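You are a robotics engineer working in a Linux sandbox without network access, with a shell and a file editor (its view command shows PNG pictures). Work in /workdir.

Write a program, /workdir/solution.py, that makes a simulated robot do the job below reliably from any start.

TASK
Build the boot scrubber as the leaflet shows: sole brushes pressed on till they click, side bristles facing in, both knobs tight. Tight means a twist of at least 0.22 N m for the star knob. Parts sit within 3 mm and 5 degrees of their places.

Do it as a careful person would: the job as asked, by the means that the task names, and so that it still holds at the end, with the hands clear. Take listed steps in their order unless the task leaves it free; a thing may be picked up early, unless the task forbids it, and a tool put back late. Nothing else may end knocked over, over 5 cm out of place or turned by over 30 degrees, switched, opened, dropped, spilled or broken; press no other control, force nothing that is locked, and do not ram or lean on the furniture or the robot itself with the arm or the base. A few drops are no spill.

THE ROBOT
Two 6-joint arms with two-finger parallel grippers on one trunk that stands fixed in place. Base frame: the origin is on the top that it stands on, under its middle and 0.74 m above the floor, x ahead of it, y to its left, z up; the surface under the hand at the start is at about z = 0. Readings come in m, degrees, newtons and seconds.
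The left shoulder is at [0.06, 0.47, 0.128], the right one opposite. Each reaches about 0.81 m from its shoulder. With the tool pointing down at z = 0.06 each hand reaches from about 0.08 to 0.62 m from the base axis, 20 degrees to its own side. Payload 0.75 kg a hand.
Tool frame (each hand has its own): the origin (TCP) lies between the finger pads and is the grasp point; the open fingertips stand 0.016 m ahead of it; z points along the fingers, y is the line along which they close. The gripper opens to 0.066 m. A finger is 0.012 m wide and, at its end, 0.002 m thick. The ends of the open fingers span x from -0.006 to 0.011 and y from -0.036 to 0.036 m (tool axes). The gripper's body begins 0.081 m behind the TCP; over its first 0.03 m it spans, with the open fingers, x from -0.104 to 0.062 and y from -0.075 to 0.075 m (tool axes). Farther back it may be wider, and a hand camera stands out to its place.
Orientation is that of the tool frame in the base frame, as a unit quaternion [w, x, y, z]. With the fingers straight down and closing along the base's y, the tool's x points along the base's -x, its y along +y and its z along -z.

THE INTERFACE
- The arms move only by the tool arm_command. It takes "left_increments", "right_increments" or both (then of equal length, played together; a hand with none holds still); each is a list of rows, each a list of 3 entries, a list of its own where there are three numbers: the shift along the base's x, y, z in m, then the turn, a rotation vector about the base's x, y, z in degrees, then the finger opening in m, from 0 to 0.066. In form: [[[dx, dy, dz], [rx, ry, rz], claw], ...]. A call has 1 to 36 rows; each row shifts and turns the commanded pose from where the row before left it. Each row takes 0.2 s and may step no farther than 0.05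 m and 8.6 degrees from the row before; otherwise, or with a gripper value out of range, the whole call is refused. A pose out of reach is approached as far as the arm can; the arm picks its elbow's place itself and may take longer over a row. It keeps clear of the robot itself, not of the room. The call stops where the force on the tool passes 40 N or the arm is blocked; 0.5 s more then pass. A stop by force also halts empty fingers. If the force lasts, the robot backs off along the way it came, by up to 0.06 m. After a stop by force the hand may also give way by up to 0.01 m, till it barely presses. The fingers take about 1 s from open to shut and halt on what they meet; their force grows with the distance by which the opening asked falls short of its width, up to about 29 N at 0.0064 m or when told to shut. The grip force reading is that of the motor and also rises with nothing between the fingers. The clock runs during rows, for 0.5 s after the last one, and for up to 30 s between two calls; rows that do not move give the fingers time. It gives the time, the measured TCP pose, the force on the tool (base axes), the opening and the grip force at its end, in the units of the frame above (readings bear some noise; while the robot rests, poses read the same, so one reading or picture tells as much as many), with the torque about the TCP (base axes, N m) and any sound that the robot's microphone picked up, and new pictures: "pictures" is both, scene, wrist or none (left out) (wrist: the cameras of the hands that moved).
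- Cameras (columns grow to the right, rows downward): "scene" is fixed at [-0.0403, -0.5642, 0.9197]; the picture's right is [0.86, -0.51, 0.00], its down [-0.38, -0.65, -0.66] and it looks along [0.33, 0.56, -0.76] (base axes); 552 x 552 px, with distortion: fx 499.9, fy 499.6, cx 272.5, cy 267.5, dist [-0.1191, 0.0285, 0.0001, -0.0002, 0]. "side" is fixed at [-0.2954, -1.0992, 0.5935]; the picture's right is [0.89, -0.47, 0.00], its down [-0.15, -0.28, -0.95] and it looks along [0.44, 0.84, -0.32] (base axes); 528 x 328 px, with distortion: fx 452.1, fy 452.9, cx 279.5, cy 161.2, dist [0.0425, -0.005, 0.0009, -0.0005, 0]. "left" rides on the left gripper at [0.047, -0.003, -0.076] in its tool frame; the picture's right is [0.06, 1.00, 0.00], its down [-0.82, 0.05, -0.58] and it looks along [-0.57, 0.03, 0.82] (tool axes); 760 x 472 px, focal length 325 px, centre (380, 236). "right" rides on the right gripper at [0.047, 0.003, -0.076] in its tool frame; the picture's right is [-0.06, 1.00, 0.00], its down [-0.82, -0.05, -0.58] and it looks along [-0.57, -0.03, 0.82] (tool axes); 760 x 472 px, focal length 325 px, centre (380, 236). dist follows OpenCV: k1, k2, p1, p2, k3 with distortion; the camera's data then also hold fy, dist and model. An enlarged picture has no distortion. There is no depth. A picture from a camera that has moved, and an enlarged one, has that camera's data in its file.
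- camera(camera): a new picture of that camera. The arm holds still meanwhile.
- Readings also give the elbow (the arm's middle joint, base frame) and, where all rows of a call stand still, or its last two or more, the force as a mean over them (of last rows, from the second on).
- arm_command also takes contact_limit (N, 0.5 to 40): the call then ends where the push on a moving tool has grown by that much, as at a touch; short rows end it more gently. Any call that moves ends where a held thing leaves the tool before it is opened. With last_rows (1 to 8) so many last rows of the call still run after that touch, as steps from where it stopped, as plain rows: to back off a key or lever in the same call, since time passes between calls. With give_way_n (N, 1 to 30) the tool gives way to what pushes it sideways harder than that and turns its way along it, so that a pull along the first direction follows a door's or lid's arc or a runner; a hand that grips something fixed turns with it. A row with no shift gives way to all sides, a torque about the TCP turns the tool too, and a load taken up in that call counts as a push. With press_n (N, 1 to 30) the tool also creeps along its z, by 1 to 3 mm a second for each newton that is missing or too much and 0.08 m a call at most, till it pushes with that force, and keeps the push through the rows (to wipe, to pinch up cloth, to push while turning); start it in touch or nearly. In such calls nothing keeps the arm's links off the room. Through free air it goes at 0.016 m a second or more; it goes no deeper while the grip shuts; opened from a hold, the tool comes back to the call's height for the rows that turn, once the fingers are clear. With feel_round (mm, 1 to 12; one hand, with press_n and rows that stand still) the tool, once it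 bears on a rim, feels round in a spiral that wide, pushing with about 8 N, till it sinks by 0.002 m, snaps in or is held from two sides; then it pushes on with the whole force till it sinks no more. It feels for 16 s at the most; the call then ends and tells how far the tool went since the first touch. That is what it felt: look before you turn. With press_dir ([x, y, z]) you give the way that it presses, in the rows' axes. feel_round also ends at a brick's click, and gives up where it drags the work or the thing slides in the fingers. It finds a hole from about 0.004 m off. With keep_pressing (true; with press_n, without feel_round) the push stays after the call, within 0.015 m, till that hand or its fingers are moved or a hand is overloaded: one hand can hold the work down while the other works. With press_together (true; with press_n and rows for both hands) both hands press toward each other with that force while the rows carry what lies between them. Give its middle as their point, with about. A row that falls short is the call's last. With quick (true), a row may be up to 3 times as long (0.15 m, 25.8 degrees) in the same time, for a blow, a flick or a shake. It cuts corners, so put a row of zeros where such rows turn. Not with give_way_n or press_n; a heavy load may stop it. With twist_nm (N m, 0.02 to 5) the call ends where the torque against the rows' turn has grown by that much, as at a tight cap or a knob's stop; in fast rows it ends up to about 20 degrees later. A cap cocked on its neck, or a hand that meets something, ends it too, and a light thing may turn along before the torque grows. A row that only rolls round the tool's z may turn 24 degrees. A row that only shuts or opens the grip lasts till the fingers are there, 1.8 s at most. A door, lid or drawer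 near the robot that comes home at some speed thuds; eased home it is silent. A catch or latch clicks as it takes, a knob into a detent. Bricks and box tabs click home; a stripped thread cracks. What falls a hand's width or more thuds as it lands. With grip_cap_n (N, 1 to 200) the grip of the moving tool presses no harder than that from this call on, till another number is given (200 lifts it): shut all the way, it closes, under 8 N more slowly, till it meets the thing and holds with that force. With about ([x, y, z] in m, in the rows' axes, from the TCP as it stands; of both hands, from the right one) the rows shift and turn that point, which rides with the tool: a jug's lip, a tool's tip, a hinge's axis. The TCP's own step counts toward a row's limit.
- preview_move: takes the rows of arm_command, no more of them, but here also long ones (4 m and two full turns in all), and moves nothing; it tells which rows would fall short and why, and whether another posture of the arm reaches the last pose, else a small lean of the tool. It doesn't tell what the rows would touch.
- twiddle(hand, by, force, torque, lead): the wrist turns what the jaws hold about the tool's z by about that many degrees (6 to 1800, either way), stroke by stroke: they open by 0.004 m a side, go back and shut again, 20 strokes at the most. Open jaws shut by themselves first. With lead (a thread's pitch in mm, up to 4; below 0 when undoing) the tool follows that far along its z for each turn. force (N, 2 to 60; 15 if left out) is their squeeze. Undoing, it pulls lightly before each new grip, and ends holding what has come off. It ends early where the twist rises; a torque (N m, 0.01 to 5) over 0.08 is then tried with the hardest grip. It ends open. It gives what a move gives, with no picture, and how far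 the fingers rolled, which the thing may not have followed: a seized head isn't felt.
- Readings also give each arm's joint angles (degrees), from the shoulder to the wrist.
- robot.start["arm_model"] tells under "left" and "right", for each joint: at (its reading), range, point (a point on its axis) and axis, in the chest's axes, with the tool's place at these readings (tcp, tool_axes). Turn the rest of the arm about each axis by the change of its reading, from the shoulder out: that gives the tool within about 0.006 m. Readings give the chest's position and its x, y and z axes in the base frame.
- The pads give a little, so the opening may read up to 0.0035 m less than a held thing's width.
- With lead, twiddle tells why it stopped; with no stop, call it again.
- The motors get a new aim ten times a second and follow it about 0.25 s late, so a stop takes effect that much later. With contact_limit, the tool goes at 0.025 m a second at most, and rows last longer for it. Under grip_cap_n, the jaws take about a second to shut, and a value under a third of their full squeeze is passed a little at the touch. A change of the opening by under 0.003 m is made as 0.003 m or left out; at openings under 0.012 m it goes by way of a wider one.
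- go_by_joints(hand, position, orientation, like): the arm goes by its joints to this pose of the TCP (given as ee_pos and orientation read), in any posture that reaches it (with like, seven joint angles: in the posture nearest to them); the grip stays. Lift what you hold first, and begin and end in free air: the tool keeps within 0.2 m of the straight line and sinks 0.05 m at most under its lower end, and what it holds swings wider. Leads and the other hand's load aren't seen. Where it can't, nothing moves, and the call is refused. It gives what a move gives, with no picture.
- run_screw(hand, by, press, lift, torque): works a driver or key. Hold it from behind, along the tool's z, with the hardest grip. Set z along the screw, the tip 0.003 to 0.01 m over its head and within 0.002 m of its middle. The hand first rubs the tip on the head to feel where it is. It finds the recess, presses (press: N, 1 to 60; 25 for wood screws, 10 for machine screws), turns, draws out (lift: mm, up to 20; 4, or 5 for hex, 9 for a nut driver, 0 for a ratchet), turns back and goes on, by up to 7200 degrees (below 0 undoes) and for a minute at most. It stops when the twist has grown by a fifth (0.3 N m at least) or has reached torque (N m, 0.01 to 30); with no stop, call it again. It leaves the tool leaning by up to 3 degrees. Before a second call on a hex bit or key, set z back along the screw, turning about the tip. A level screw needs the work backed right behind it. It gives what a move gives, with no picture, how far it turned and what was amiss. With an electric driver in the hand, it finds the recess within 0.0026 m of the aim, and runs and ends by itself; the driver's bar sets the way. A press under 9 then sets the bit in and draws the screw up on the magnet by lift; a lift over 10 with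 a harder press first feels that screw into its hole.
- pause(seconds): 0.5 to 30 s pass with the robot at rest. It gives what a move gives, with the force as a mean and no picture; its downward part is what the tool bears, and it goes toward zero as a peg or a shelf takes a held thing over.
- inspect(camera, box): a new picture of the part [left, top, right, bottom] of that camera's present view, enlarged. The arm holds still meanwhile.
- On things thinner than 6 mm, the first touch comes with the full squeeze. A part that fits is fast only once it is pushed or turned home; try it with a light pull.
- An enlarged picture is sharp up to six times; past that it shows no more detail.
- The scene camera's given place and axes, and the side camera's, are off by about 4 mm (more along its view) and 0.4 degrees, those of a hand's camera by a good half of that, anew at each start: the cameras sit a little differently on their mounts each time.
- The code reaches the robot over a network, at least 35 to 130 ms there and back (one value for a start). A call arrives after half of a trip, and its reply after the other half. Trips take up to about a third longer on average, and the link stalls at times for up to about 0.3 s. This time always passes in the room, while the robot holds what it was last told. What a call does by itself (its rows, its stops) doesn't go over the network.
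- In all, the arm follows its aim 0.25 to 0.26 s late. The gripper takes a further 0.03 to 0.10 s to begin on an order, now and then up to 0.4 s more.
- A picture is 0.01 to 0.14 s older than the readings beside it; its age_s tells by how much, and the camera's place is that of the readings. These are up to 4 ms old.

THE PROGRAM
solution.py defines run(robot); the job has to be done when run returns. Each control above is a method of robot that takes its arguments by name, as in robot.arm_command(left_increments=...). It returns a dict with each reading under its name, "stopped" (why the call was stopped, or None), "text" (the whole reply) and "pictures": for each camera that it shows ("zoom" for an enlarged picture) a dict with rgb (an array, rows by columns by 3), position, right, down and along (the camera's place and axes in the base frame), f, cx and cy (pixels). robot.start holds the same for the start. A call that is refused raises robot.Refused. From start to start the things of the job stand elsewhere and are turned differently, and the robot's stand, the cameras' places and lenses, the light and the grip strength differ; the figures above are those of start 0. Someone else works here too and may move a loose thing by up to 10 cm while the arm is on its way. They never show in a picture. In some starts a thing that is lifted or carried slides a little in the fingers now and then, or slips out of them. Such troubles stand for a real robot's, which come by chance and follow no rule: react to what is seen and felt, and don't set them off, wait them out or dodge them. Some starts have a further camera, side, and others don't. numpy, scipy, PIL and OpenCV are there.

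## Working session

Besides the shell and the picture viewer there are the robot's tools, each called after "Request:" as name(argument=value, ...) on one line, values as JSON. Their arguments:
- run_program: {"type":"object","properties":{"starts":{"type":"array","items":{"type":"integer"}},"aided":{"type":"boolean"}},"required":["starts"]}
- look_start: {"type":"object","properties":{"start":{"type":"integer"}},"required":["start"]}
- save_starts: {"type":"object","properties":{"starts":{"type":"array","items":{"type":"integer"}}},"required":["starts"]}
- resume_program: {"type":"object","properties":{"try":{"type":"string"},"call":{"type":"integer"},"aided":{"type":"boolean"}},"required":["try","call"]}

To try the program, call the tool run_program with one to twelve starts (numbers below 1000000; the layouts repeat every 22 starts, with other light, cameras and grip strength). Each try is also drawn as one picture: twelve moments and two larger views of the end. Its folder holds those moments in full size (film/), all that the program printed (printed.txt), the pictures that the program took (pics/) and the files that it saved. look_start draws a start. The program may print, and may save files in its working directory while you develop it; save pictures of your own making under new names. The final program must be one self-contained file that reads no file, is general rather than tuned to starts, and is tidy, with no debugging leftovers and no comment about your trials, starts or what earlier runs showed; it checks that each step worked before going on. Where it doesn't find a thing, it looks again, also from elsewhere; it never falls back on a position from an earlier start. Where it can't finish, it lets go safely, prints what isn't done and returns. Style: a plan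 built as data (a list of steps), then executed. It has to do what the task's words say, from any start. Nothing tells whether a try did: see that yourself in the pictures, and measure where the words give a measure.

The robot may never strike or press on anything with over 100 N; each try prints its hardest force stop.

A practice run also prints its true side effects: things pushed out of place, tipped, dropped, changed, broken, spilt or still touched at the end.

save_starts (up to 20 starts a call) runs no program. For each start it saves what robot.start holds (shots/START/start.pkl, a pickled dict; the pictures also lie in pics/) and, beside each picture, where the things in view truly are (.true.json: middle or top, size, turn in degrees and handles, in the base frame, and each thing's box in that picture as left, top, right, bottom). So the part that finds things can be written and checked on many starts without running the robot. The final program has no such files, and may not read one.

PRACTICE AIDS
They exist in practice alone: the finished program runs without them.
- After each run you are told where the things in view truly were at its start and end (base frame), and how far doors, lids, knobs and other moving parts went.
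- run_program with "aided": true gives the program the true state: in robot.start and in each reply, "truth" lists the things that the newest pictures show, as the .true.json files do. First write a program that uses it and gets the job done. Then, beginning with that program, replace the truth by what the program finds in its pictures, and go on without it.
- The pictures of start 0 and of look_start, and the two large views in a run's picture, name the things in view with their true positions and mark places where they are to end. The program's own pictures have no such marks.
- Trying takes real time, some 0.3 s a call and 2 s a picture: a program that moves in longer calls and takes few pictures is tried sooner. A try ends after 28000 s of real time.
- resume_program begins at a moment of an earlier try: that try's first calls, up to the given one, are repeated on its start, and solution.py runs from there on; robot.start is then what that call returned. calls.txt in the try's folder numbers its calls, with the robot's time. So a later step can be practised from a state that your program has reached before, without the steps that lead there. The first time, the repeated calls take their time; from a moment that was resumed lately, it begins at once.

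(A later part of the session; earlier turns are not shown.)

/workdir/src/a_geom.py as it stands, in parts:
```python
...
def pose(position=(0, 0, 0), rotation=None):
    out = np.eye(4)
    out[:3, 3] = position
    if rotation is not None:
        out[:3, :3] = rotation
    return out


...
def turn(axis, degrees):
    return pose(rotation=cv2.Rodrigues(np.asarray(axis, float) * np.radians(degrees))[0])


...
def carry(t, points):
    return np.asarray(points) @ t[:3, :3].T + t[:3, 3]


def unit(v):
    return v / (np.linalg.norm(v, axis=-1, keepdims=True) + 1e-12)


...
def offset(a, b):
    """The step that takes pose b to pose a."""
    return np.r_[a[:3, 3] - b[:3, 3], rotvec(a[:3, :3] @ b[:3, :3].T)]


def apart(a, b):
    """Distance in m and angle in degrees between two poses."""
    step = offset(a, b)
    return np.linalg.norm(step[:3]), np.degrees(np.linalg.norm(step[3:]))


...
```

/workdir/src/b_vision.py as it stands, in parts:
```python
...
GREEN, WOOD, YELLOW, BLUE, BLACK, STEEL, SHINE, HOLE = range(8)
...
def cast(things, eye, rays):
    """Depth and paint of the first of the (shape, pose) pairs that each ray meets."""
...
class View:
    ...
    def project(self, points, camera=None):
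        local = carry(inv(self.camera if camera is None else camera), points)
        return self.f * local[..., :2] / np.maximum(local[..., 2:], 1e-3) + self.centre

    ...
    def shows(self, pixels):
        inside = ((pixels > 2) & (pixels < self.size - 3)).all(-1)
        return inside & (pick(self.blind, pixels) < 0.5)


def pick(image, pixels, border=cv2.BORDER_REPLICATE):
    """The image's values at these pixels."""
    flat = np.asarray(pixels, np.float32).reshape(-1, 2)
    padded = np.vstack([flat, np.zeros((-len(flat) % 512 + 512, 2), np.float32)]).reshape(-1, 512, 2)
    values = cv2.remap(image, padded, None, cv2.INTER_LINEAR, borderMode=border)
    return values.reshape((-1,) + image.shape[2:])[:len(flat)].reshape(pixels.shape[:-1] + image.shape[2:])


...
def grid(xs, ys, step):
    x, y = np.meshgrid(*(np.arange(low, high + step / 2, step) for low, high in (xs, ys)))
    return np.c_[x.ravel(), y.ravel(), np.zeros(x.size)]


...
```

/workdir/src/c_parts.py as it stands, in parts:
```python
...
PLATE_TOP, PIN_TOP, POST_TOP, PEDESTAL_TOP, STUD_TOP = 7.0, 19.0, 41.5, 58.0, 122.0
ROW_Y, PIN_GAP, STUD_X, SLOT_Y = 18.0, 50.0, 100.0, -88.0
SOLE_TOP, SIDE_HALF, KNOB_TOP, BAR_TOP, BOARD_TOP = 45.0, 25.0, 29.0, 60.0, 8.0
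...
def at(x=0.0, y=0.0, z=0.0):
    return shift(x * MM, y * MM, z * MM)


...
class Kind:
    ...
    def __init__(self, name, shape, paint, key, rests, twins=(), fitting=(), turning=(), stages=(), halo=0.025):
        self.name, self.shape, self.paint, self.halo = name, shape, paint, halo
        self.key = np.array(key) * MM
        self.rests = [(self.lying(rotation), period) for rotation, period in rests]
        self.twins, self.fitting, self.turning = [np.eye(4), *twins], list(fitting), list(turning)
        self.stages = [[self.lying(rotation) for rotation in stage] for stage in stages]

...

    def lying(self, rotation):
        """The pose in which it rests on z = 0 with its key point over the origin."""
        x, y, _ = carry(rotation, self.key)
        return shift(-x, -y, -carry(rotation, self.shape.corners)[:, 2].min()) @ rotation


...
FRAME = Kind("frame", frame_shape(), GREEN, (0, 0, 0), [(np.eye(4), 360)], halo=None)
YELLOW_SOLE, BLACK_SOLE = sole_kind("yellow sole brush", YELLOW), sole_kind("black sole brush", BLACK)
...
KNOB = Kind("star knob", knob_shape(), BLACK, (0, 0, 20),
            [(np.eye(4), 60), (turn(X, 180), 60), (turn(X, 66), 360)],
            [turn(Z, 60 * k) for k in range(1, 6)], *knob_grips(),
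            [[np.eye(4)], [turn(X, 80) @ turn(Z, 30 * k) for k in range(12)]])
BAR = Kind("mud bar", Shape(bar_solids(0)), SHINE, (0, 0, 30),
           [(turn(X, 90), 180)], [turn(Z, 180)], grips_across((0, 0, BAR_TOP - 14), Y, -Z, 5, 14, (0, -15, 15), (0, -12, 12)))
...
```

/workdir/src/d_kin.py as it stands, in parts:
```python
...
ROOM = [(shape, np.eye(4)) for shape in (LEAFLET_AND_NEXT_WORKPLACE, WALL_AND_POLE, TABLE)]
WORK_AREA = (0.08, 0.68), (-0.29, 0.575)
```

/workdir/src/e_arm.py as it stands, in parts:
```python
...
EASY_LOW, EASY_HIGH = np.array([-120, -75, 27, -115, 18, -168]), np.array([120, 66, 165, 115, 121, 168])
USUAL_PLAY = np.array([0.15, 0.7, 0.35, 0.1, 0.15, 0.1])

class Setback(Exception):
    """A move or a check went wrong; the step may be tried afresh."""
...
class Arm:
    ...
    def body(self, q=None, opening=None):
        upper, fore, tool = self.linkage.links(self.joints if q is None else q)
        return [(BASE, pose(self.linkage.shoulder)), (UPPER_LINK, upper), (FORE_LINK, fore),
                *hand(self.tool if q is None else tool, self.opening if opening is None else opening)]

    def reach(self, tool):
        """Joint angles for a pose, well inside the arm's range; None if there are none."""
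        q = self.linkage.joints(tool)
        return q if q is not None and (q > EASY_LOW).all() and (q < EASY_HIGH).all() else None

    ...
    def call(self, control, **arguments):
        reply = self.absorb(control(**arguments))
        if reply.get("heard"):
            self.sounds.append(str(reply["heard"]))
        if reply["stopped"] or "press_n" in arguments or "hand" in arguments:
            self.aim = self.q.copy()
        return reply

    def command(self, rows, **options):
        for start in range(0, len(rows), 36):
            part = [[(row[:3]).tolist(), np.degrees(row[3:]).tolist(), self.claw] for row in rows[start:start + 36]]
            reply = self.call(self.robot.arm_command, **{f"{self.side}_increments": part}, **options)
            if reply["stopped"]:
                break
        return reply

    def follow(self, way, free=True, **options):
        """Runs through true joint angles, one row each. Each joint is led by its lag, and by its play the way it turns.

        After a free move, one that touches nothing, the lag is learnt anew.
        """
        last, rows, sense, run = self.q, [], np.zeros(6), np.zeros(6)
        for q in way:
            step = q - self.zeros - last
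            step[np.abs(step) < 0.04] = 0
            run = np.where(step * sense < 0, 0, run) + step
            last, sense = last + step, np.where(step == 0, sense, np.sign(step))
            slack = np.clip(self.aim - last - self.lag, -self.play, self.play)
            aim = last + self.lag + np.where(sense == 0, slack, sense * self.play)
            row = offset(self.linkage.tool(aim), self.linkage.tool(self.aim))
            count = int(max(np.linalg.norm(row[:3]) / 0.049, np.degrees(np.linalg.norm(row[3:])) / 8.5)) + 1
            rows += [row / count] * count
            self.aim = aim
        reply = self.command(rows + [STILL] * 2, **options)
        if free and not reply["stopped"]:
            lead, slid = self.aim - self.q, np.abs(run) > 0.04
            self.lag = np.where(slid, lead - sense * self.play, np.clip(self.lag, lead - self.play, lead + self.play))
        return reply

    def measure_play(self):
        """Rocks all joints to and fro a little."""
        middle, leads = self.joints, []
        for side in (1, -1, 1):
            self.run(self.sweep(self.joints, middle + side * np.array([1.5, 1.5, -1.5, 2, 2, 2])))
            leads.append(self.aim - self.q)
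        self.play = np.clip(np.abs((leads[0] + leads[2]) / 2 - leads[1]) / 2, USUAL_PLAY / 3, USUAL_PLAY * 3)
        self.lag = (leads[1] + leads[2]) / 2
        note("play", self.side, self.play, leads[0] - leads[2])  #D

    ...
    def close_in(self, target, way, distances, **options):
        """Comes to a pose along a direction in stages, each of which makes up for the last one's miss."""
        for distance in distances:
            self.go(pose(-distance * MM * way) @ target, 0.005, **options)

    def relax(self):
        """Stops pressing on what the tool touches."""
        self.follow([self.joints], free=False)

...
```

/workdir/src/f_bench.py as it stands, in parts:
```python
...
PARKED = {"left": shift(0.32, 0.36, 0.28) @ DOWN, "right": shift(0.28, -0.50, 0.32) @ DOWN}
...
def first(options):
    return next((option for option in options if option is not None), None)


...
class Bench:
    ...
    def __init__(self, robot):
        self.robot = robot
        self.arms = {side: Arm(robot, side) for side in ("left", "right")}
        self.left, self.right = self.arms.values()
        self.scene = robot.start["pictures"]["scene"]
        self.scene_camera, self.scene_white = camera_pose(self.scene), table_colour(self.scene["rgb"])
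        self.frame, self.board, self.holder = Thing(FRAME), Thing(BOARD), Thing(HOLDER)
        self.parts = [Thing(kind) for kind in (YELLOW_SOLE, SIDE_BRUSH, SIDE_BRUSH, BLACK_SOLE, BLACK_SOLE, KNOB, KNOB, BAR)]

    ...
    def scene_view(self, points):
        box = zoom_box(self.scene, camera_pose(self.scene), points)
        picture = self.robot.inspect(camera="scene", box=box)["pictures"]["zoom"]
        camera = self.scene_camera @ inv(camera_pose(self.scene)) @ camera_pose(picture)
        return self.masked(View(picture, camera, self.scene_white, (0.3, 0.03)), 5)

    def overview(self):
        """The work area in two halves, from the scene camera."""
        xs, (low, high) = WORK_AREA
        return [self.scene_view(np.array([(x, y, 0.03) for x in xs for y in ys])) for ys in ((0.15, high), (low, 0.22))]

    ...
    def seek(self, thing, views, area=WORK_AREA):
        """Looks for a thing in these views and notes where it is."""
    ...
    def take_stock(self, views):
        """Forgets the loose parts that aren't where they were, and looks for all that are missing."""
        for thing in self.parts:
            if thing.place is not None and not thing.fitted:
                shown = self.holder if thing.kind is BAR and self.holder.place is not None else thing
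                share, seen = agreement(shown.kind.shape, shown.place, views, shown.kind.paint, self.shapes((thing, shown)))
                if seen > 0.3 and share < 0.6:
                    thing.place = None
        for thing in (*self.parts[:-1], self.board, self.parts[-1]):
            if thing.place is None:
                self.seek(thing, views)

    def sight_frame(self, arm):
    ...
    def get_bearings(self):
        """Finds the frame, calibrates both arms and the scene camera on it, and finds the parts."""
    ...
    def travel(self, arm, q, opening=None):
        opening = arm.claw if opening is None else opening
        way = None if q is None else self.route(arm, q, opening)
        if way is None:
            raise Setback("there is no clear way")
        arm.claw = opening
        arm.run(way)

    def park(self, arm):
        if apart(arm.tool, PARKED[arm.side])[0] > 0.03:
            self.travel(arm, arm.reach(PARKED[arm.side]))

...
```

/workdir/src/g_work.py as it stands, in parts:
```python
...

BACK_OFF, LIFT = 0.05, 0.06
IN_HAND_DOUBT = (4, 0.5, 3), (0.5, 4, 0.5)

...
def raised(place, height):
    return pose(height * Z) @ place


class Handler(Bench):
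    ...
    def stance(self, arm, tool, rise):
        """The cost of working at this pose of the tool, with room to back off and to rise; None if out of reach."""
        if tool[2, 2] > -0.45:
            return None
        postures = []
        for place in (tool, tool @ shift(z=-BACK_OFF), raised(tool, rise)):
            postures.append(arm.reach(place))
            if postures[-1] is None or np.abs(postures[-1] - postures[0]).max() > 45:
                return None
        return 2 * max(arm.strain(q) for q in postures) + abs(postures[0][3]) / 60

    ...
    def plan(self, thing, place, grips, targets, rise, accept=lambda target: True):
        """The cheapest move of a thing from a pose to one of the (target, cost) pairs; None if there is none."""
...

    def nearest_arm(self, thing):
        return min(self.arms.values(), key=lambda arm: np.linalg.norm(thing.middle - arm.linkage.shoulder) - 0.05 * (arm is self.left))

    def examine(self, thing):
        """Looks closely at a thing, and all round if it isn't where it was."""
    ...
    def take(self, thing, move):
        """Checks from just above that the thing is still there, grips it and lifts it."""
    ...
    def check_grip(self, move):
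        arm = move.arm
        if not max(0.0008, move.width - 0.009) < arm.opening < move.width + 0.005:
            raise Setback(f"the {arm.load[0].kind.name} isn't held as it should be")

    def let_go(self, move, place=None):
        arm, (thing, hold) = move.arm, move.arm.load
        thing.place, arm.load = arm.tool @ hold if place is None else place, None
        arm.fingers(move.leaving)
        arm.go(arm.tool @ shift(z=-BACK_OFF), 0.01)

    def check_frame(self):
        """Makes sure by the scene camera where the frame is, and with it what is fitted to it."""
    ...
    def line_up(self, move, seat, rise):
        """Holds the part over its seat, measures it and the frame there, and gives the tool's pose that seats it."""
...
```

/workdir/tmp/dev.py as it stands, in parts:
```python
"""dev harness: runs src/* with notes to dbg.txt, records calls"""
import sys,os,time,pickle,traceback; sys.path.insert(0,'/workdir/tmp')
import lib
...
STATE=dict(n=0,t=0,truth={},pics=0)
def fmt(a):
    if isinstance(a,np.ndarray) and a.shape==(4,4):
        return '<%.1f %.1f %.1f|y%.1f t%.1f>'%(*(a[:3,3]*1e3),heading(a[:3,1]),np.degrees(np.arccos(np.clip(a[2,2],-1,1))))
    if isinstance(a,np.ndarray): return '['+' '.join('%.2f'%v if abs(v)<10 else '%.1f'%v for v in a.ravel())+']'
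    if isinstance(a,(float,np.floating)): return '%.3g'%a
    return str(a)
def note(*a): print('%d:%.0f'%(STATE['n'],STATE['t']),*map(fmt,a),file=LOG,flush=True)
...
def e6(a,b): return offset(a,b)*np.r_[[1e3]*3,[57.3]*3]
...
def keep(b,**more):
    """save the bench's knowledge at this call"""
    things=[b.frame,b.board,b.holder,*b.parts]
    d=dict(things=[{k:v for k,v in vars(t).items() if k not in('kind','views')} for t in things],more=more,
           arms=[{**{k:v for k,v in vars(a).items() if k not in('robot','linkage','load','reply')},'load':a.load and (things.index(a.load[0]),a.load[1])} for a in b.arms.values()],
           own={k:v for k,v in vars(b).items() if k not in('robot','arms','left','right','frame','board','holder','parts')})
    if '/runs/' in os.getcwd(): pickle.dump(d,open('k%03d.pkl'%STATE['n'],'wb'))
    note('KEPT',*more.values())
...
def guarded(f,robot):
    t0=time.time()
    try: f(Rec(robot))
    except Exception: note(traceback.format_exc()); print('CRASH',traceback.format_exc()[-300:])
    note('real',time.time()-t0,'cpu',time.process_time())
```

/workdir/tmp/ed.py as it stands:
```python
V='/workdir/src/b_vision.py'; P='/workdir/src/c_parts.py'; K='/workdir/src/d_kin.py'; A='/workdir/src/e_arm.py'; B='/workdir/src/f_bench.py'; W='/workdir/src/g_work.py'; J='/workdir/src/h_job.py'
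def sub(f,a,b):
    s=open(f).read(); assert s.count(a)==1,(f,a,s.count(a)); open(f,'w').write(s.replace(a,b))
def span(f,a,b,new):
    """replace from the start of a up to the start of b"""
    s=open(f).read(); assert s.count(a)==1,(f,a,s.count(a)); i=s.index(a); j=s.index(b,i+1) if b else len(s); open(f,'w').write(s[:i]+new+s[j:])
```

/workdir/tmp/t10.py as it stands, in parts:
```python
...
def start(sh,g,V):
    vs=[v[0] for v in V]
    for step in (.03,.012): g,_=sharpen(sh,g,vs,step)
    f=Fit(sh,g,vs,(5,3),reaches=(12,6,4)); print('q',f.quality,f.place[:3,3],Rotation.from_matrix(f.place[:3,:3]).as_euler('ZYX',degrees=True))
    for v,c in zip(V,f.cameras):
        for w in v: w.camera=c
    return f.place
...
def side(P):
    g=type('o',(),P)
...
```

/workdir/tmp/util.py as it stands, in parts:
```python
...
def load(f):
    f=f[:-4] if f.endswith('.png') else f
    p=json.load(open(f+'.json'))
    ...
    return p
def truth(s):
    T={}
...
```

```bash
cd /workdir; python3 tmp/jl.py 6 35 012_start10:0 | cut -c1-140
```

```text
6  9 daim  -2.50   0.01   6.47  -1.84  -8.14 | dq  -2.36   0.06   5.47  -1.44  -7.47 | defl  -0.58   0.76  -0.15   0.23  -0.03 F2
7  4 daim   0.90   0.53   1.32  -0.16  -1.89 | dq   0.50   0.52   1.27   0.00  -1.79 | defl  -0.18   0.77  -0.09   0.07  -0.13 F2
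8  4 daim  -0.68   0.46   1.03  -0.17  -1.54 | dq  -0.23   0.43   1.11  -0.44  -1.55 | defl  -0.63   0.80  -0.17   0.34  -0.11 F1
9  3 daim   0.63   0.38   0.61   0.53  -1.02 | dq   0.19   0.22   0.91   0.59  -1.33 | defl  -0.18   0.97  -0.47   0.28   0.20 F0
10  3 daim  -0.64   0.46   0.24  -0.58  -0.52 | dq  -0.43   0.31   0.23  -0.48  -0.41 | defl  -0.39   1.11  -0.46   0.19   0.09 F1
11  4 daim   0.88   0.45   0.53   0.43  -0.94 | dq   1.04   0.51   0.37  -0.04  -0.72 | defl  -0.55   1.05  -0.30   0.66  -0.13 F2
12  6 daim   5.27  -5.89  -8.86   0.19  12.79 | dq   4.95  -4.13  -8.45   0.44  12.58 | defl  -0.23  -0.70  -0.71   0.41   0.07 F-2
13 11 daim  -6.20   3.58   5.55  -0.49  -7.39 | dq  -5.77   2.32   4.96  -0.48  -7.12 | defl  -0.66   0.56  -0.12   0.40  -0.21 F1
14  4 daim   0.62   0.35   0.93   0.51  -1.56 | dq   0.26   0.12   0.93   0.45  -1.44 | defl  -0.29   0.79  -0.12   0.46  -0.32 F1
15  4 daim  -0.68   0.69   0.98  -0.47  -1.55 | dq  -0.44   0.65   0.90  -0.33  -1.62 | defl  -0.54   0.84  -0.05   0.32  -0.25 F1
16  4 daim   0.84   0.39   0.76   0.35  -0.96 | dq   0.88   0.31   0.84  -0.04  -0.99 | defl  -0.58   0.92  -0.12   0.71  -0.21 F2
17  3 daim  -1.12   0.37   0.46   0.17  -0.80 | dq  -1.14   0.48   0.38   0.40  -0.68 | defl  -0.56   0.82  -0.04   0.48  -0.33 F2
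18  3 daim   1.10   0.20   0.61  -0.49  -0.95 | dq   0.89   0.11   0.69  -0.30  -1.04 | defl  -0.35   0.90  -0.13   0.29  -0.23 F3
19 25 daim  19.16  10.82 -30.43   0.30  19.33 | dq  19.30  12.21 -30.70  -0.12  20.22 | defl  -0.49  -0.49   0.15   0.70  -1.12 F-3
20  4 daim   1.50   1.50  -1.50   2.00   2.00 | dq   1.38   1.51  -1.60   2.04   2.03 | defl  -0.36  -0.50   0.25   0.67  -1.15 F-2
21  5 daim  -3.42  -4.50   4.21  -4.30  -4.79 | dq  -3.12  -3.15   3.69  -3.95  -4.44 | defl  -0.66  -1.85   0.76   0.32  -1.50 F2
22  5 daim   3.79   4.64  -4.70   4.18   5.16 | dq   3.44   3.18  -4.03   3.71   4.54 | defl  -0.31  -0.39   0.09   0.78  -0.88 F-1
23  9 daim  -2.17  -3.68   8.96  -2.01  -9.99 | dq  -1.86  -2.25   8.18  -1.74  -9.40 | defl  -0.62  -1.83   0.86   0.51  -1.47 F1
24  5 daim   0.00   1.73   1.68   0.52  -1.91 | dq  -0.08  -0.02   1.87   0.20  -2.21 | defl  -0.54  -0.07   0.68   0.83  -1.17 F2
25  4 daim   0.32   0.62   0.86  -0.46  -1.02 | dq   0.18   0.94   0.60  -0.14  -0.61 | defl  -0.40  -0.39   0.94   0.52  -1.58 F2
26  3 daim  -0.40  -1.50   0.98   0.48  -1.35 | dq  -0.14  -0.03   1.12   0.30  -1.58 | defl  -0.66  -1.86   0.80   0.69  -1.35 F1
27  3 daim   0.39   1.52   0.43  -0.64  -0.53 | dq   0.27  -0.06   0.39  -0.48  -0.39 | defl  -0.54  -0.28   0.85   0.53  -1.49 F2
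28  4 daim  -0.53   0.37   0.61   0.66  -0.88 | dq  -0.41   0.29   0.50   0.37  -0.71 | defl  -0.66  -0.21   0.96   0.82  -1.66 F2
29  7 daim  -0.23   3.55 -16.38  -0.52  12.73 | dq  -0.35   3.71 -15.62   0.02  12.14 | defl  -0.54  -0.37   0.20   0.28  -1.07 F-2
30 10 daim   0.87  -6.23  11.88  -0.14  -7.16 | dq   0.64  -4.57  10.98  -0.48  -6.59 | defl  -0.31  -2.03   1.10   0.63  -1.63 F1
31  5 daim  -0.42   1.47   1.85   0.75  -1.96 | dq  -0.17  -0.20   2.57   0.80  -2.57 | defl  -0.56  -0.36   0.38   0.58  -1.03 F2
32  4 daim   0.38   0.56   0.32  -0.86  -0.71 | dq   0.19   0.28   0.14  -0.72  -0.57 | defl  -0.37  -0.09   0.56   0.44  -1.17 F3
33  4 daim  -0.40   0.49   0.91   0.68  -1.08 | dq  -0.21   0.56   0.86   0.40  -1.00 | defl  -0.56  -0.16   0.60   0.72  -1.24 F2
34  3 daim   0.42   0.11   0.62  -0.54  -0.83 | dq   0.10  -0.01   0.72  -0.02  -0.94 | defl  -0.24  -0.04   0.50   0.21  -1.13 F1
35  3 daim   0.00   0.31   0.46  -0.11  -0.64 | dq   0.15   0.48   0.06  -0.43  -0.15 | defl  -0.40  -0.20   0.90   0.54  -1.63 F1
```

```bash
cd /workdir; python3 - <<'E'
import sys; sys.path.insert(0,'/workdir/tmp')
from ed import *
sub(A,"""            lead, slid = self.aim - self.q, np.abs(run) > 0.04
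            self.lag = np.where(slid, lead - sense * self.play, np.clip(self.lag, lead - self.play, lead + self.play))
""","""            lead = self.aim - self.q
            lag = np.where(sense != 0, lead - sense * self.play, np.clip(self.lag, lead - self.play, lead + self.play))
            self.lag = self.lag + (lag - self.lag) * (0.9 if np.abs(last - origin).max() > 10 else 0.4)
""")
sub(A,"        last, rows, sense, run = self.q, [], np.zeros(6), np.zeros(6)\n","        origin, last, rows, sense = self.q, self.q, [], np.zeros(6)\n")
sub(A,"""            step[np.abs(step) < 0.04] = 0
            run = np.where(step * sense < 0, 0, run) + step
""","""            step[np.abs(step) < np.where(step * sense > 0, 0, 0.06 + self.play / 5)] = 0
""")
sub(A,"self.play = np.clip(np.abs((leads[0] + leads[2]) / 2 - leads[1]) / 2, USUAL_PLAY / 3, USUAL_PLAY * 3)","self.play = 0.3 * USUAL_PLAY + 0.3 * np.abs((leads[0] + leads[2]) / 2 - leads[1])")
sub(A,"USUAL_PLAY = np.array([0.15, 0.7, 0.35, 0.1, 0.15, 0.1])","USUAL_PLAY = np.array([0.1, 0.8, 0.35, 0.1, 0.2, 0.1])")
sub(B,"""        for thing in (*self.parts[:-1], self.board, self.parts[-1]):
            if thing.place is None:
                self.seek(thing, views)
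""","""        for thing in self.parts:
            if thing.place is None:
                self.seek(thing, views)
        if self.board.place is None:
            self.seek(self.board, views, (WORK_AREA[0], (self.frame.place[1, 3] + 0.1, WORK_AREA[1][1])))
""")
sub(P,"""    def lying(self, rotation):""","""    def settled(self, place):
        \"\"\"The pose that it tips into when let go at this one.\"\"\"
        up = max((rest[2, :3] @ twin[:3, :3] for rest, _ in self.rests for twin in self.twins), key=lambda up: up @ place[2, :3])
        corners = carry(place, self.shape.corners)
        pivot, axis = corners[corners[:, 2].argmin()], np.cross(place[:3, :3] @ up, Z)
        return pose(pivot) @ turn(unit(axis), np.degrees(np.arcsin(np.linalg.norm(axis)))) @ pose(-pivot) @ place

    def lying(self, rotation):""")
sub(W,"    def nearest_arm(",'''    def level_places(self, thing, views):
        """For each level that things can be set on: its height, and maps of where it is and of the room above it."""
        cells = grid(*WORK_AREA, CELL)
        size = len(np.unique(cells[:, 1])), len(np.unique(cells[:, 0]))
        levels = [(np.eye(4), (1, 1), STEEL), (self.frame.place @ at(z=PLATE_TOP), (0.127, 0.102), GREEN)]
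        if self.board.place is not None:
            levels.append((self.board.place @ at(z=BOARD_TOP), (0.082, 0.117), WOOD))
        if sum(part.fitted for part in self.parts if part.kind in (YELLOW_SOLE, BLACK_SOLE)) == 3:
            levels.append((self.frame.place @ at(0, ROW_Y, PLATE_TOP + SOLE_TOP), (0.064, 0.072), None))
        shapes = self.shapes((thing,)) + ROOM[:2] + [arm.body()[0] for arm in self.arms.values()]
        for place, half, paint in levels:
            height = place[2, 3]
            points = cells + height * Z
            ground, right, seen = (np.abs(carry(inv(place), points)[:, :2]) < half).all(1), 0, 0
            for view in views if paint is not None else ():
                eye, pixels = view.camera[:3, 3], view.project(points)
                shown = view.shows(pixels) & (cast(self.shapes(), eye, points + 0.003 * Z - eye)[0] > 1)
                right, seen = right + shown * pick(view.paints[paint], pixels), seen + shown
            free = np.pad(np.ones(np.subtract(size, 2), np.uint8), 1)
            for corners in (carry(where, solid.corners) for shape, where in shapes for solid in shape.solids):
                if corners[:, 2].max() > height + 0.004 and corners[:, 2].min() < height + 0.07:
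                    cv2.fillConvexPoly(free, cv2.convexHull(np.int32(((corners - cells[0])[:, :2] / CELL).round())), 0)
            ground = cv2.medianBlur(np.float32(ground & (right >= 0.5 * seen)).reshape(size), 3)
            yield height, ground, cv2.distanceTransform(free, cv2.DIST_L2, 5) * CELL

    def free_places(self, thing, rests, levels):
        """Poses in which a thing could be set down, each with a cost, the cheapest first."""
        spots, found = grid(*WORK_AREA, 3 * CELL), []
        for (height, ground, room), yaw in itertools.product(levels, range(0, 360, 15)):
            for rest in rests:
                place = turn(Z, yaw) @ rest
                low, high = (extreme(carry(rest, thing.kind.shape.corners), axis=0) for extreme in (np.min, np.max))
                outline = np.array([(x, y, 0) for x in np.linspace(low[0], high[0], 5) for y in np.linspace(low[1], high[1], 9)])
                middle = outline.mean(0)
                whole, core = (((spots - spots[0])[:, None] + carry(turn(Z, yaw), middle + (outline - middle) * scale))[..., :2] / CELL
                               for scale in (1, 0.8))
                gaps = pick(room, whole, cv2.BORDER_CONSTANT).min(1)
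                good = np.flatnonzero((pick(ground, core, cv2.BORDER_CONSTANT).min(1) > 0.5) & (gaps > 0.009))
                costs = 0.03 / gaps[good] + np.linalg.norm(spots[good] - thing.middle, axis=1) + self.chance.random(len(good))
                found += [(pose(spots[i] + height * Z) @ place, cost) for i, cost in zip(good, costs)]
        return sorted(found, key=lambda option: option[1])

    def plan_stage(self, thing, goals, rise):
        """A move that sets a thing down where, and in a way that, it is nearer to being fitted; None if there is none."""
        kind, levels = thing.kind, list(self.level_places(thing, thing.views + self.last_overview))

        def leads_on(target):
            place = kind.settled(target)
            return abs(place[2, 2]) < 0.9 or self.plan(thing, place, kind.fitting, goals, rise) is not None

        for stage in kind.stages:
            rests = [rest for rest in stage if any(max((rest @ g)[2, 2], (thing.place @ g)[2, 2]) < STEEPEST for g, _, _ in kind.grips)]
            places = self.free_places(thing, rests[:4], levels) if rests else []
            note("stage", len(rests), len(places))  #D
            for count in (150, 400, 900):
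                batch = places[:count // 3] + places[count // 3::len(places) // count + 1]
                move = batch and self.plan(thing, thing.place, kind.grips, batch, 0.04, leads_on)
                if move:
                    return move
        return None

    def set_down(self, move):
        arm, (thing, hold) = move.arm, move.arm.load
        tool = move.target @ inv(hold)
        self.travel(arm, arm.reach(raised(tool, 0.04)))
        self.check_grip(move)
        arm.close_in(tool, -Z, (20, 9))
        for height in (2, -2, -5):
            arm.close_in(tool, -Z, (height,), free=False)
            note("set", height, e6(arm.tool, tool), arm.force)  #D
            if offset(arm.tool, tool)[2] > (height + 2.5) * MM:
                break
        arm.relax()
        self.let_go(move)
        thing.place = thing.kind.settled(thing.place)

    def nearest_arm(''')
sub(W,"BACK_OFF, LIFT = 0.05, 0.06\n","BACK_OFF, LIFT, CELL, STEEPEST = 0.05, 0.06, 0.005, -0.45\n")
sub(W,"        if tool[2, 2] > -0.45:","        if tool[2, 2] > STEEPEST:")
sub(P,"        self.twins, self.fitting, self.turning = [np.eye(4), *twins], list(fitting), list(turning)","        self.twins, self.fitting, self.grips = [np.eye(4), *twins], list(fitting), [*fitting, *turning]")
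sub(B,"        return [self.scene_view(np.array([(x, y, 0.03) for x in xs for y in ys])) for ys in ((0.15, high), (low, 0.22))]",
"        self.last_overview = [self.scene_view(np.array([(x, y, 0.03) for x in xs for y in ys])) for ys in ((0.15, high), (low, 0.22))]\n        return self.last_overview")
sub(B,"        self.frame, self.board, self.holder = Thing","        self.last_overview, self.chance = [], np.random.default_rng(0)\n        self.frame, self.board, self.holder = Thing")
E
cat >> tmp/lib.py <<'E'
def true_bench(cls,s,flip=1):
    class R: start=pickle.load(open(f'/workdir/shots/{s}/start.pkl','rb'))
    b=cls(R)
    for t in truth(s):
        n,c,yaw,tilt=t['name'],np.array(t['centre']),t['yaw'],t.get('tilt',0)
        th={'scrubber frame':[b.frame],'sole brush board':[b.board]}.get(n) or [p for p in b.parts if p.kind.name in n and p.place is None]
        if not th: continue
        th=th[0]; k=th.kind; R_=turn(Z,yaw)
        if k is FRAME: R_=turn(Z,yaw)
        if 'sole brush' in k.name and tilt>45: R_=R_@turn(Y,92*flip)
        if k is KNOB: R_=R_@turn(X,tilt)
        th.place=pose(c)@R_@pose(-k.shape.middle)
        if k is FRAME: th.place[2,3]=0
        if k is BAR: b.holder.place=th.place@at(z=-8)
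    if b.board.place is None:
        u=[p for p in b.parts if 'sole' in p.kind.name and p.place is not None and p.place[2,2]>.9]
        b.board.place=at(335,352)@turn(Z,-90)
    for a in b.arms.values():
        a.q=a.reach(PARKED[a.side]); a.reading=a.linkage.tool(a.q)
    return b
E
cat > tmp/t23.py <<'E'
import sys,time,io; sys.path.insert(0,'/workdir/tmp')
from dev import *
import dev; dev.LOG=io.StringIO()
S=[at(0,18,7),at(50,18,7),at(-50,18,7),at(0,-88,7),at(100,18,83)@turn(Z,180),at(-100,18,83),at(100,18,108),at(-100,18,108)]
for s in map(int,sys.argv[1:]):
    b=true_bench(Handler,s,1 if s%2 else -1); out=[]
    order=[0,3,4,7,1,2,5,6]; seats=list(S)
    if np.linalg.norm((b.frame.place@S[4])[:3,3]-b.right.linkage.shoulder)<np.linalg.norm((b.frame.place@S[5])[:3,3]-b.right.linkage.shoulder): seats[4],seats[5]=S[5],S[4]
    for i,seat,rise in zip(order,seats,(.063,.063,.063,.048,.076,.076,.026,.026)):
        t=b.parts[i]; o=t.kind.name[:2]+':'
        if t.place is None: out.append(o+'?'); continue
        goals=[(b.frame.place@seat@tw,0) for tw in t.kind.twins]; t0=time.time()
        for k in range(4):
            m=b.plan(t,t.place,t.kind.fitting,goals,rise)
            if m: o+=m.arm.side[0].upper(); break
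            m=b.plan_stage(t,goals,rise)
            if not m: o+='FAIL'; break
            t.place=t.kind.settled(m.target); o+='%s(%.0f,%.0f,%.0f)'%(m.arm.side[0],*t.middle[:2]*100,carry(t.place,t.kind.shape.corners)[:,2].min()*1e3)
        if time.time()-t0>3: o+='[%.0fs]'%(time.time()-t0)
        t.seat=seat; t.place=b.frame.place@seat; out.append(o)
    print(s,' '.join(out),flush=True)
E
export OMP_NUM_THREADS=1 OPENBLAS_NUM_THREADS=1; timeout 550 python3 tmp/t23.py $(seq 0 10) > tmp/o1 2>&1 & timeout 550 python3 tmp/t23.py $(seq 11 21) > tmp/o2 2>&1; wait; cat tmp/o1 tmp/o2
```

```text
0 ye:l(44,49,-0)L[5s] bl:L bl:L mu:L si:r(34,-15,0)L[3s] si:R st:L st:L
1 ye:L bl:l(37,33,8)L[4s] bl:l(33,38,8)L[4s] mu:L si:r(40,-15,0)L si:R st:l(57,45,0)L st:L
2 ye:L bl:l(46,49,-0)L[5s] bl:l(28,36,8)L[7s] mu:L si:r(22,-10,0)L si:R st:L st:L
3 ye:L bl:l(33,35,8)L[3s] bl:l(32,37,8)L[8s] mu:L si:r(21,-15,0)L si:R st:FAIL[16s] st:L
4 ye:L bl:l(36,35,8)L[9s] bl:l(32,38,8)L[4s] mu:L si:r(35,-8,0)L si:R st:L st:L
5 ye:L bl:L bl:l(28,36,8)L[5s] mu:L si:L si:R st:L st:L
6 ye:L bl:L bl:l(32,40,8)L[9s] mu:L si:r(38,-11,0)R si:R st:L st:L
7 ye:l(44,19,-0)L[4s] bl:l(47,49,0)L[6s] bl:l(29,49,0)L[6s] mu:L si:R si:R st:L st:L
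8 ye:l(55,47,0)L[3s] bl:l(39,34,8)L[7s] bl:l(33,37,8)L[7s] mu:L si:r(20,-10,0)L si:R st:l(30,40,8)L[5s] st:L
9 ye:L bl:L bl:l(30,35,8)L[9s] mu:L si:R si:R st:FAIL[31s] st:L
10 ye:L bl:L bl:l(35,37,8)L[6s] mu:L si:r(40,-14,0)L si:R st:l(41,35,6)l(30,39,8)L[5s] st:L
11 ye:l(35,36,8)L bl:l(33,37,8)L[5s] bl:l(33,37,8)L[8s] mu:L si:r(37,-15,0)L[3s] si:R st:L st:L
12 ye:l(20,33,8)L bl:l(46,49,-0)L[5s] bl:l(32,37,8)L[5s] mu:L si:R si:R st:L st:L
13 ye:L bl:l(25,34,8)L[6s] bl:l(28,32,8)L[11s] mu:L si:R si:R st:L st:L
14 ye:L bl:l(27,37,8)L[4s] bl:l(32,39,8)L[5s] mu:L si:L si:R st:L st:L
15 ye:l(49,47,0)L[3s] bl:l(46,49,0)L[5s] bl:L mu:L si:r(30,-8,0)R si:R st:l(26,36,8)L[4s] st:L
16 ye:l(29,37,8)L bl:l(26,33,8)L[5s] bl:l(34,40,8)L[12s] mu:L si:L si:L st:L st:L
17 ye:FAIL[8s] bl:l(41,50,0)L[8s] bl:L mu:L si:r(44,-7,0)L si:R st:FAIL[5s] st:L
18 ye:L bl:l(23,33,8)L[7s] bl:l(34,34,8)L[10s] mu:L si:L si:FAIL[18s] st:L st:L
19 ye:l(47,50,0)L bl:L bl:l(36,40,8)L[6s] mu:L si:r(37,-12,0)R si:R st:L st:L
20 ye:L bl:L bl:l(33,38,8)L[5s] mu:L si:L si:R st:l(36,41,6)l(30,40,8)L[4s] st:L
21 ye:l(48,50,0)L bl:L bl:FAIL[9s] mu:L si:R si:R st:L st:L
```

```bash
cd /workdir; cat > src/h_job.py <<'E'


# ---------------------------------------------------------------- fitting the parts

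class Fitter(Handler):
    """Brings each part to its seat on the frame and makes it fast."""

    def fetch(self, thing, seat, step):
        """Picks a part up in a grip that suits its seat, setting it down on the way as often as that takes."""
        for _ in range(5):
            self.examine(thing)
            goals = [(self.frame.place @ seat @ twin, 0) for twin in thing.kind.twins]
            move = self.plan(thing, thing.place, thing.kind.fitting, goals, step.rise * MM)
            if move:
                self.take(thing, move)
                return move
            move = self.plan_stage(thing, goals, step.rise * MM)
            if not move:
                break
            self.take(thing, move)
            self.set_down(move)
        raise Setback(f"there is no way to get hold of the {thing.kind.name}")

    def lower(self, arm, tool, height):
        """Asks for so many mm above the seat, whatever is in the way, and gives the height that was reached."""
        arm.close_in(tool, -Z, (height,), free=False)
        note("lower", height, e6(arm.tool, tool), arm.force, arm.opening)  #D
        return offset(arm.tool, tool)[2] / MM

    def feel(self, arm, tool):
        arm.command([STILL] * 3, press_n=7, feel_round=4, press_dir=[0, 0, -1])
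        note("felt", e6(arm.tool, tool), arm.force, arm.opening)  #D
        return offset(arm.tool, tool)[2] / MM

    def engage(self, move, seat, step):
        """Gets the held part started on its pins, stud or slots; gives the tool's pose that seats it."""
        arm = move.arm
        for _ in range(4):
            tool = self.line_up(move, seat, step.rise * MM)
            arm.close_in(tool, -Z, step.meet + np.array([20, 11, 4]))
            note("over", e6(arm.tool, tool))  #D
            arm.sounds.clear()
            height = self.lower(arm, tool, step.meet - 7)
            if height > step.meet - 3.5:
                height = self.feel(arm, tool)
            if height < step.meet - 3.5 and np.linalg.norm(offset(arm.tool, tool)[:2]) < 0.005:
                return tool
            arm.go(raised(arm.tool, 0.025), 0.008)
        raise Setback(f"the {arm.load[0].kind.name} wouldn't go on")

    def press_on(self, move, seat, step):
        arm = move.arm
        tool = self.engage(move, seat, step)
        self.lower(arm, tool, 0)
        for force in (14, 24):
            arm.command([STILL] * 8, press_n=force, press_dir=[0, 0, -1])
            note("press", force, e6(arm.tool, tool), arm.force, arm.sounds)  #D
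        arm.relax()

    def slide_down(self, move, seat, step):
        arm = move.arm
        tool = self.engage(move, seat, step)
        for height in (*range(int(step.meet) - 18, 0, -10), -4):
            self.lower(arm, tool, height)
        arm.relax()

    def screw_on(self, move, seat, step):
        arm = move.arm
        tool = self.line_up(move, seat, step.rise * MM)
        arm.close_in(tool, -Z, step.meet + np.array([20, 11, 4]))
        keep(self, tool=tool)  #D
        self.lower(arm, tool, step.meet - 7)
        self.feel(arm, tool)
        for _ in range(3):
            arm.call(self.robot.twiddle, hand=arm.side, by=1800, lead=1.25, torque=0.3)
            note("twiddled", e6(arm.tool, tool), arm.force, arm.opening)  #D

    def carry_out(self, step):
        self.check_frame()
        self.take_stock(self.overview())
        taken = [part.seat[:3, 3] for part in self.parts if part.fitted]
        seats = [seat for seat in step.seats if not any(np.allclose(seat[:3, 3], other) for other in taken)]
        seat = max(seats, key=lambda seat: np.linalg.norm((self.frame.place @ seat)[:3, 3] - self.right.linkage.shoulder))
        thing = min((part for part in self.parts if part.kind is step.kind and not part.fitted),
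                    key=lambda part: 2 if part.place is None else -part.place[2, 2])
        move = self.fetch(thing, seat, step)
        seat = min((seat @ twin for twin in thing.kind.twins), key=lambda seat: apart(self.frame.place @ seat, move.target)[1])
        step.fit(self, move, seat, step)
        self.let_go(move, self.frame.place @ seat)
        thing.seat = seat
        self.park(move.arm)


class Step:
    """One part to fit. meet: its height over its seat, in mm, where it first touches; rise: where it is lined up."""

    def __init__(self, what, kind, seats, fit, meet, rise):
        self.what, self.kind, self.seats, self.fit, self.meet, self.rise = what, kind, seats, fit, meet, rise


OUTER_PINS = [at(s * PIN_GAP, ROW_Y, PLATE_TOP) for s in (-1, 1)]
FACING_IN = [at(s * STUD_X, ROW_Y, PEDESTAL_TOP + SIDE_HALF) @ turn(Z, 90 + 90 * s) for s in (-1, 1)]
STUD_ENDS = [at(s * STUD_X, ROW_Y, PEDESTAL_TOP + 2 * SIDE_HALF) for s in (-1, 1)]
PLAN = [
    Step("yellow sole brush on the middle pins", YELLOW_SOLE, [at(0, ROW_Y, PLATE_TOP)], Fitter.press_on, 12, 63),
    Step("first black sole brush on outer pins", BLACK_SOLE, OUTER_PINS, Fitter.press_on, 12, 63),
    Step("second black sole brush on outer pins", BLACK_SOLE, OUTER_PINS, Fitter.press_on, 12, 63),
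    Step("mud bar in its slots", BAR, [at(0, SLOT_Y, PLATE_TOP)], Fitter.slide_down, 34.5, 60),
    Step("first side brush on its stud", SIDE_BRUSH, FACING_IN, Fitter.slide_down, 64, 88),
    Step("second side brush on its stud", SIDE_BRUSH, FACING_IN, Fitter.slide_down, 64, 88),
    Step("first star knob tight", KNOB, STUD_ENDS, Fitter.screw_on, 14, 40),
    Step("second star knob tight", KNOB, STUD_ENDS, Fitter.screw_on, 14, 40),
]
E
cat > solution.py <<'E'
import sys; sys.path.insert(0,'/workdir/tmp')
from dev import *
def job(robot):
    b=Fitter(robot); b.get_bearings()
    for i,s in enumerate(PLAN):
        keep(b,step=i); b.carry_out(s)
def run(robot): guarded(job,robot)
E
sed -i 's/print(.CRASH.,traceback.format_exc()\[-300:\])/print("CRASH",traceback.format_exc()[-90:])/' tmp/dev.py; sed -i 's/except Exception: note(traceback.format_exc());/except Exception: note(traceback.format_exc()[-700:]);/' tmp/dev.py
sed -i "s/def fmt(a):/def fmt(a):\n    if isinstance(a,(list,tuple)): return '('+' '.join(map(fmt,a))+')'/" tmp/dev.py
```

```text
(no output)
```

Request:
run_program(starts=[5,14])

```text
start 5: the program ran to its end; ended at 416 s after 158 calls; force stops 0; side effects: none; picture: runs/013_start5/film.png
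truly, at the start (base frame, m): scrubber frame middle [0.28, 0.112, 0.061], turned -89.0 degrees; mud bar middle [0.478, 0.145, 0.038], turned -93.0 degrees; blue side brush middle [0.266, -0.102, 0.033], turned -100.0 degrees; blue side brush middle [0.251, -0.189, 0.033], turned -100.0 degrees; black sole brush middle [0.29, 0.355, 0.031], turned -90.0 degrees; yellow sole brush middle [0.29, 0.291, 0.031], turned -90.0 degrees; black sole brush middle [0.276, 0.447, 0.024], turned 103.0 degrees; star knob middle [0.404, 0.413, 0.023], turned 113.0 degrees; star knob middle [0.499, 0.492, 0.015], turned -62.0 degrees; sole brush board middle [0.33, 0.355, 0.004], turned -90.0 degrees; yellow glove cap middle [0.4, -0.385, 0.036], turned -90.0 degrees; blower unit middle [0.316, -0.6, 0.043], turned -90.0 degrees; blue filter cover middle [0.26, -0.348, 0.022], turned -90.0 degrees; orange boot nozzle middle [0.383, -0.311, 0.048], turned -90.0 degrees; short tube middle [0.475, -0.385, 0.052], turned -90.0 degrees; long tube middle [0.475, -0.311, 0.082], turned -90.0 degrees
truly, at the end (base frame, m): scrubber frame middle [0.28, 0.112, 0.061], turned -89.0 degrees; mud bar middle [0.478, 0.145, 0.038], turned -93.0 degrees; blue side brush middle [0.266, -0.102, 0.033], turned -100.0 degrees; blue side brush middle [0.251, -0.189, 0.033], turned -100.0 degrees; black sole brush middle [0.287, 0.307, 0.025], turned 89.0 degrees; yellow sole brush middle [0.298, 0.113, 0.032], turned -89.0 degrees; black sole brush middle [0.297, 0.163, 0.032], turned 91.0 degrees; star knob middle [0.405, 0.413, 0.023], turned 113.0 degrees; star knob middle [0.499, 0.492, 0.015], turned -62.0 degrees; sole brush board middle [0.33, 0.355, 0.004], turned -90.0 degrees; bar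 holder middle [0.478, 0.145, 0.011], turned -93.0 degrees; blower unit middle [0.316, -0.6, 0.043], turned -90.0 degrees; yellow glove cap middle [0.4, -0.385, 0.036], turned -90.0 degrees; blue filter cover middle [0.26, -0.348, 0.022], turned -90.0 degrees; leaflet middle [0.617, 0.16, 0.133], turned -91.0 degrees; short tube middle [0.475, -0.385, 0.052], turned -90.0 degrees
CRASH w 5 (left hand): the held thing left the tool; the commanded pose is now the measured one

start 14: the program ran to its end; ended at 264 s after 108 calls; force stops 0; side effects: wj sole0 is still touched; picture: runs/013_start14/film.png
truly, at the start (base frame, m): scrubber frame middle [0.324, 0.114, 0.061], turned -90.0 degrees; mud bar middle [0.473, 0.095, 0.038], turned -87.0 degrees; blue side brush middle [0.157, -0.129, 0.033], turned 56.0 degrees; blue side brush middle [0.346, -0.205, 0.032], turned 116.0 degrees; black sole brush middle [0.351, 0.389, 0.025], turned 96.0 degrees; yellow sole brush middle [0.295, 0.312, 0.031], turned -78.0 degrees; black sole brush middle [0.298, 0.484, 0.023], turned 94.0 degrees; star knob middle [0.483, 0.422, 0.015], turned -1.0 degrees; star knob middle [0.471, 0.337, 0.015], turned -58.0 degrees; sole brush board middle [0.322, 0.383, 0.004], turned -78.0 degrees; yellow glove cap middle [0.4, -0.385, 0.036], turned -90.0 degrees; blower unit middle [0.316, -0.6, 0.043], turned -90.0 degrees; blue filter cover middle [0.26, -0.348, 0.022], turned -90.0 degrees; orange boot nozzle middle [0.383, -0.311, 0.048], turned -90.0 degrees; short tube middle [0.475, -0.385, 0.052], turned -90.0 degrees; long tube middle [0.475, -0.311, 0.082], turned -90.0 degrees
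truly, at the end (base frame, m): scrubber frame middle [0.324, 0.114, 0.061], turned -90.0 degrees; mud bar middle [0.473, 0.095, 0.038], turned -87.0 degrees; blue side brush middle [0.157, -0.129, 0.033], turned 56.0 degrees; blue side brush middle [0.346, -0.205, 0.032], turned 116.0 degrees; black sole brush middle [0.313, 0.401, 0.033], turned -90.0 degrees; yellow sole brush middle [0.342, 0.114, 0.032], turned -90.0 degrees; black sole brush middle [0.296, 0.483, 0.023], turned 95.0 degrees; star knob middle [0.483, 0.422, 0.015], turned -1.0 degrees; star knob middle [0.471, 0.337, 0.015], turned -58.0 degrees; sole brush board middle [0.321, 0.383, 0.004], turned -78.0 degrees; blower unit middle [0.316, -0.6, 0.043], turned -90.0 degrees; yellow glove cap middle [0.4, -0.385, 0.036], turned -90.0 degrees; blue filter cover middle [0.26, -0.348, 0.022], turned -90.0 degrees; bar holder middle [0.473, 0.095, 0.011], turned -87.0 degrees; orange boot nozzle middle [0.383, -0.311, 0.048], turned -90.0 degrees; short tube middle [0.475, -0.385, 0.052], turned -90.0 degrees
CRASH isn't held as it should be")
lib.Setback: the black sole brush isn't held as it should be
```

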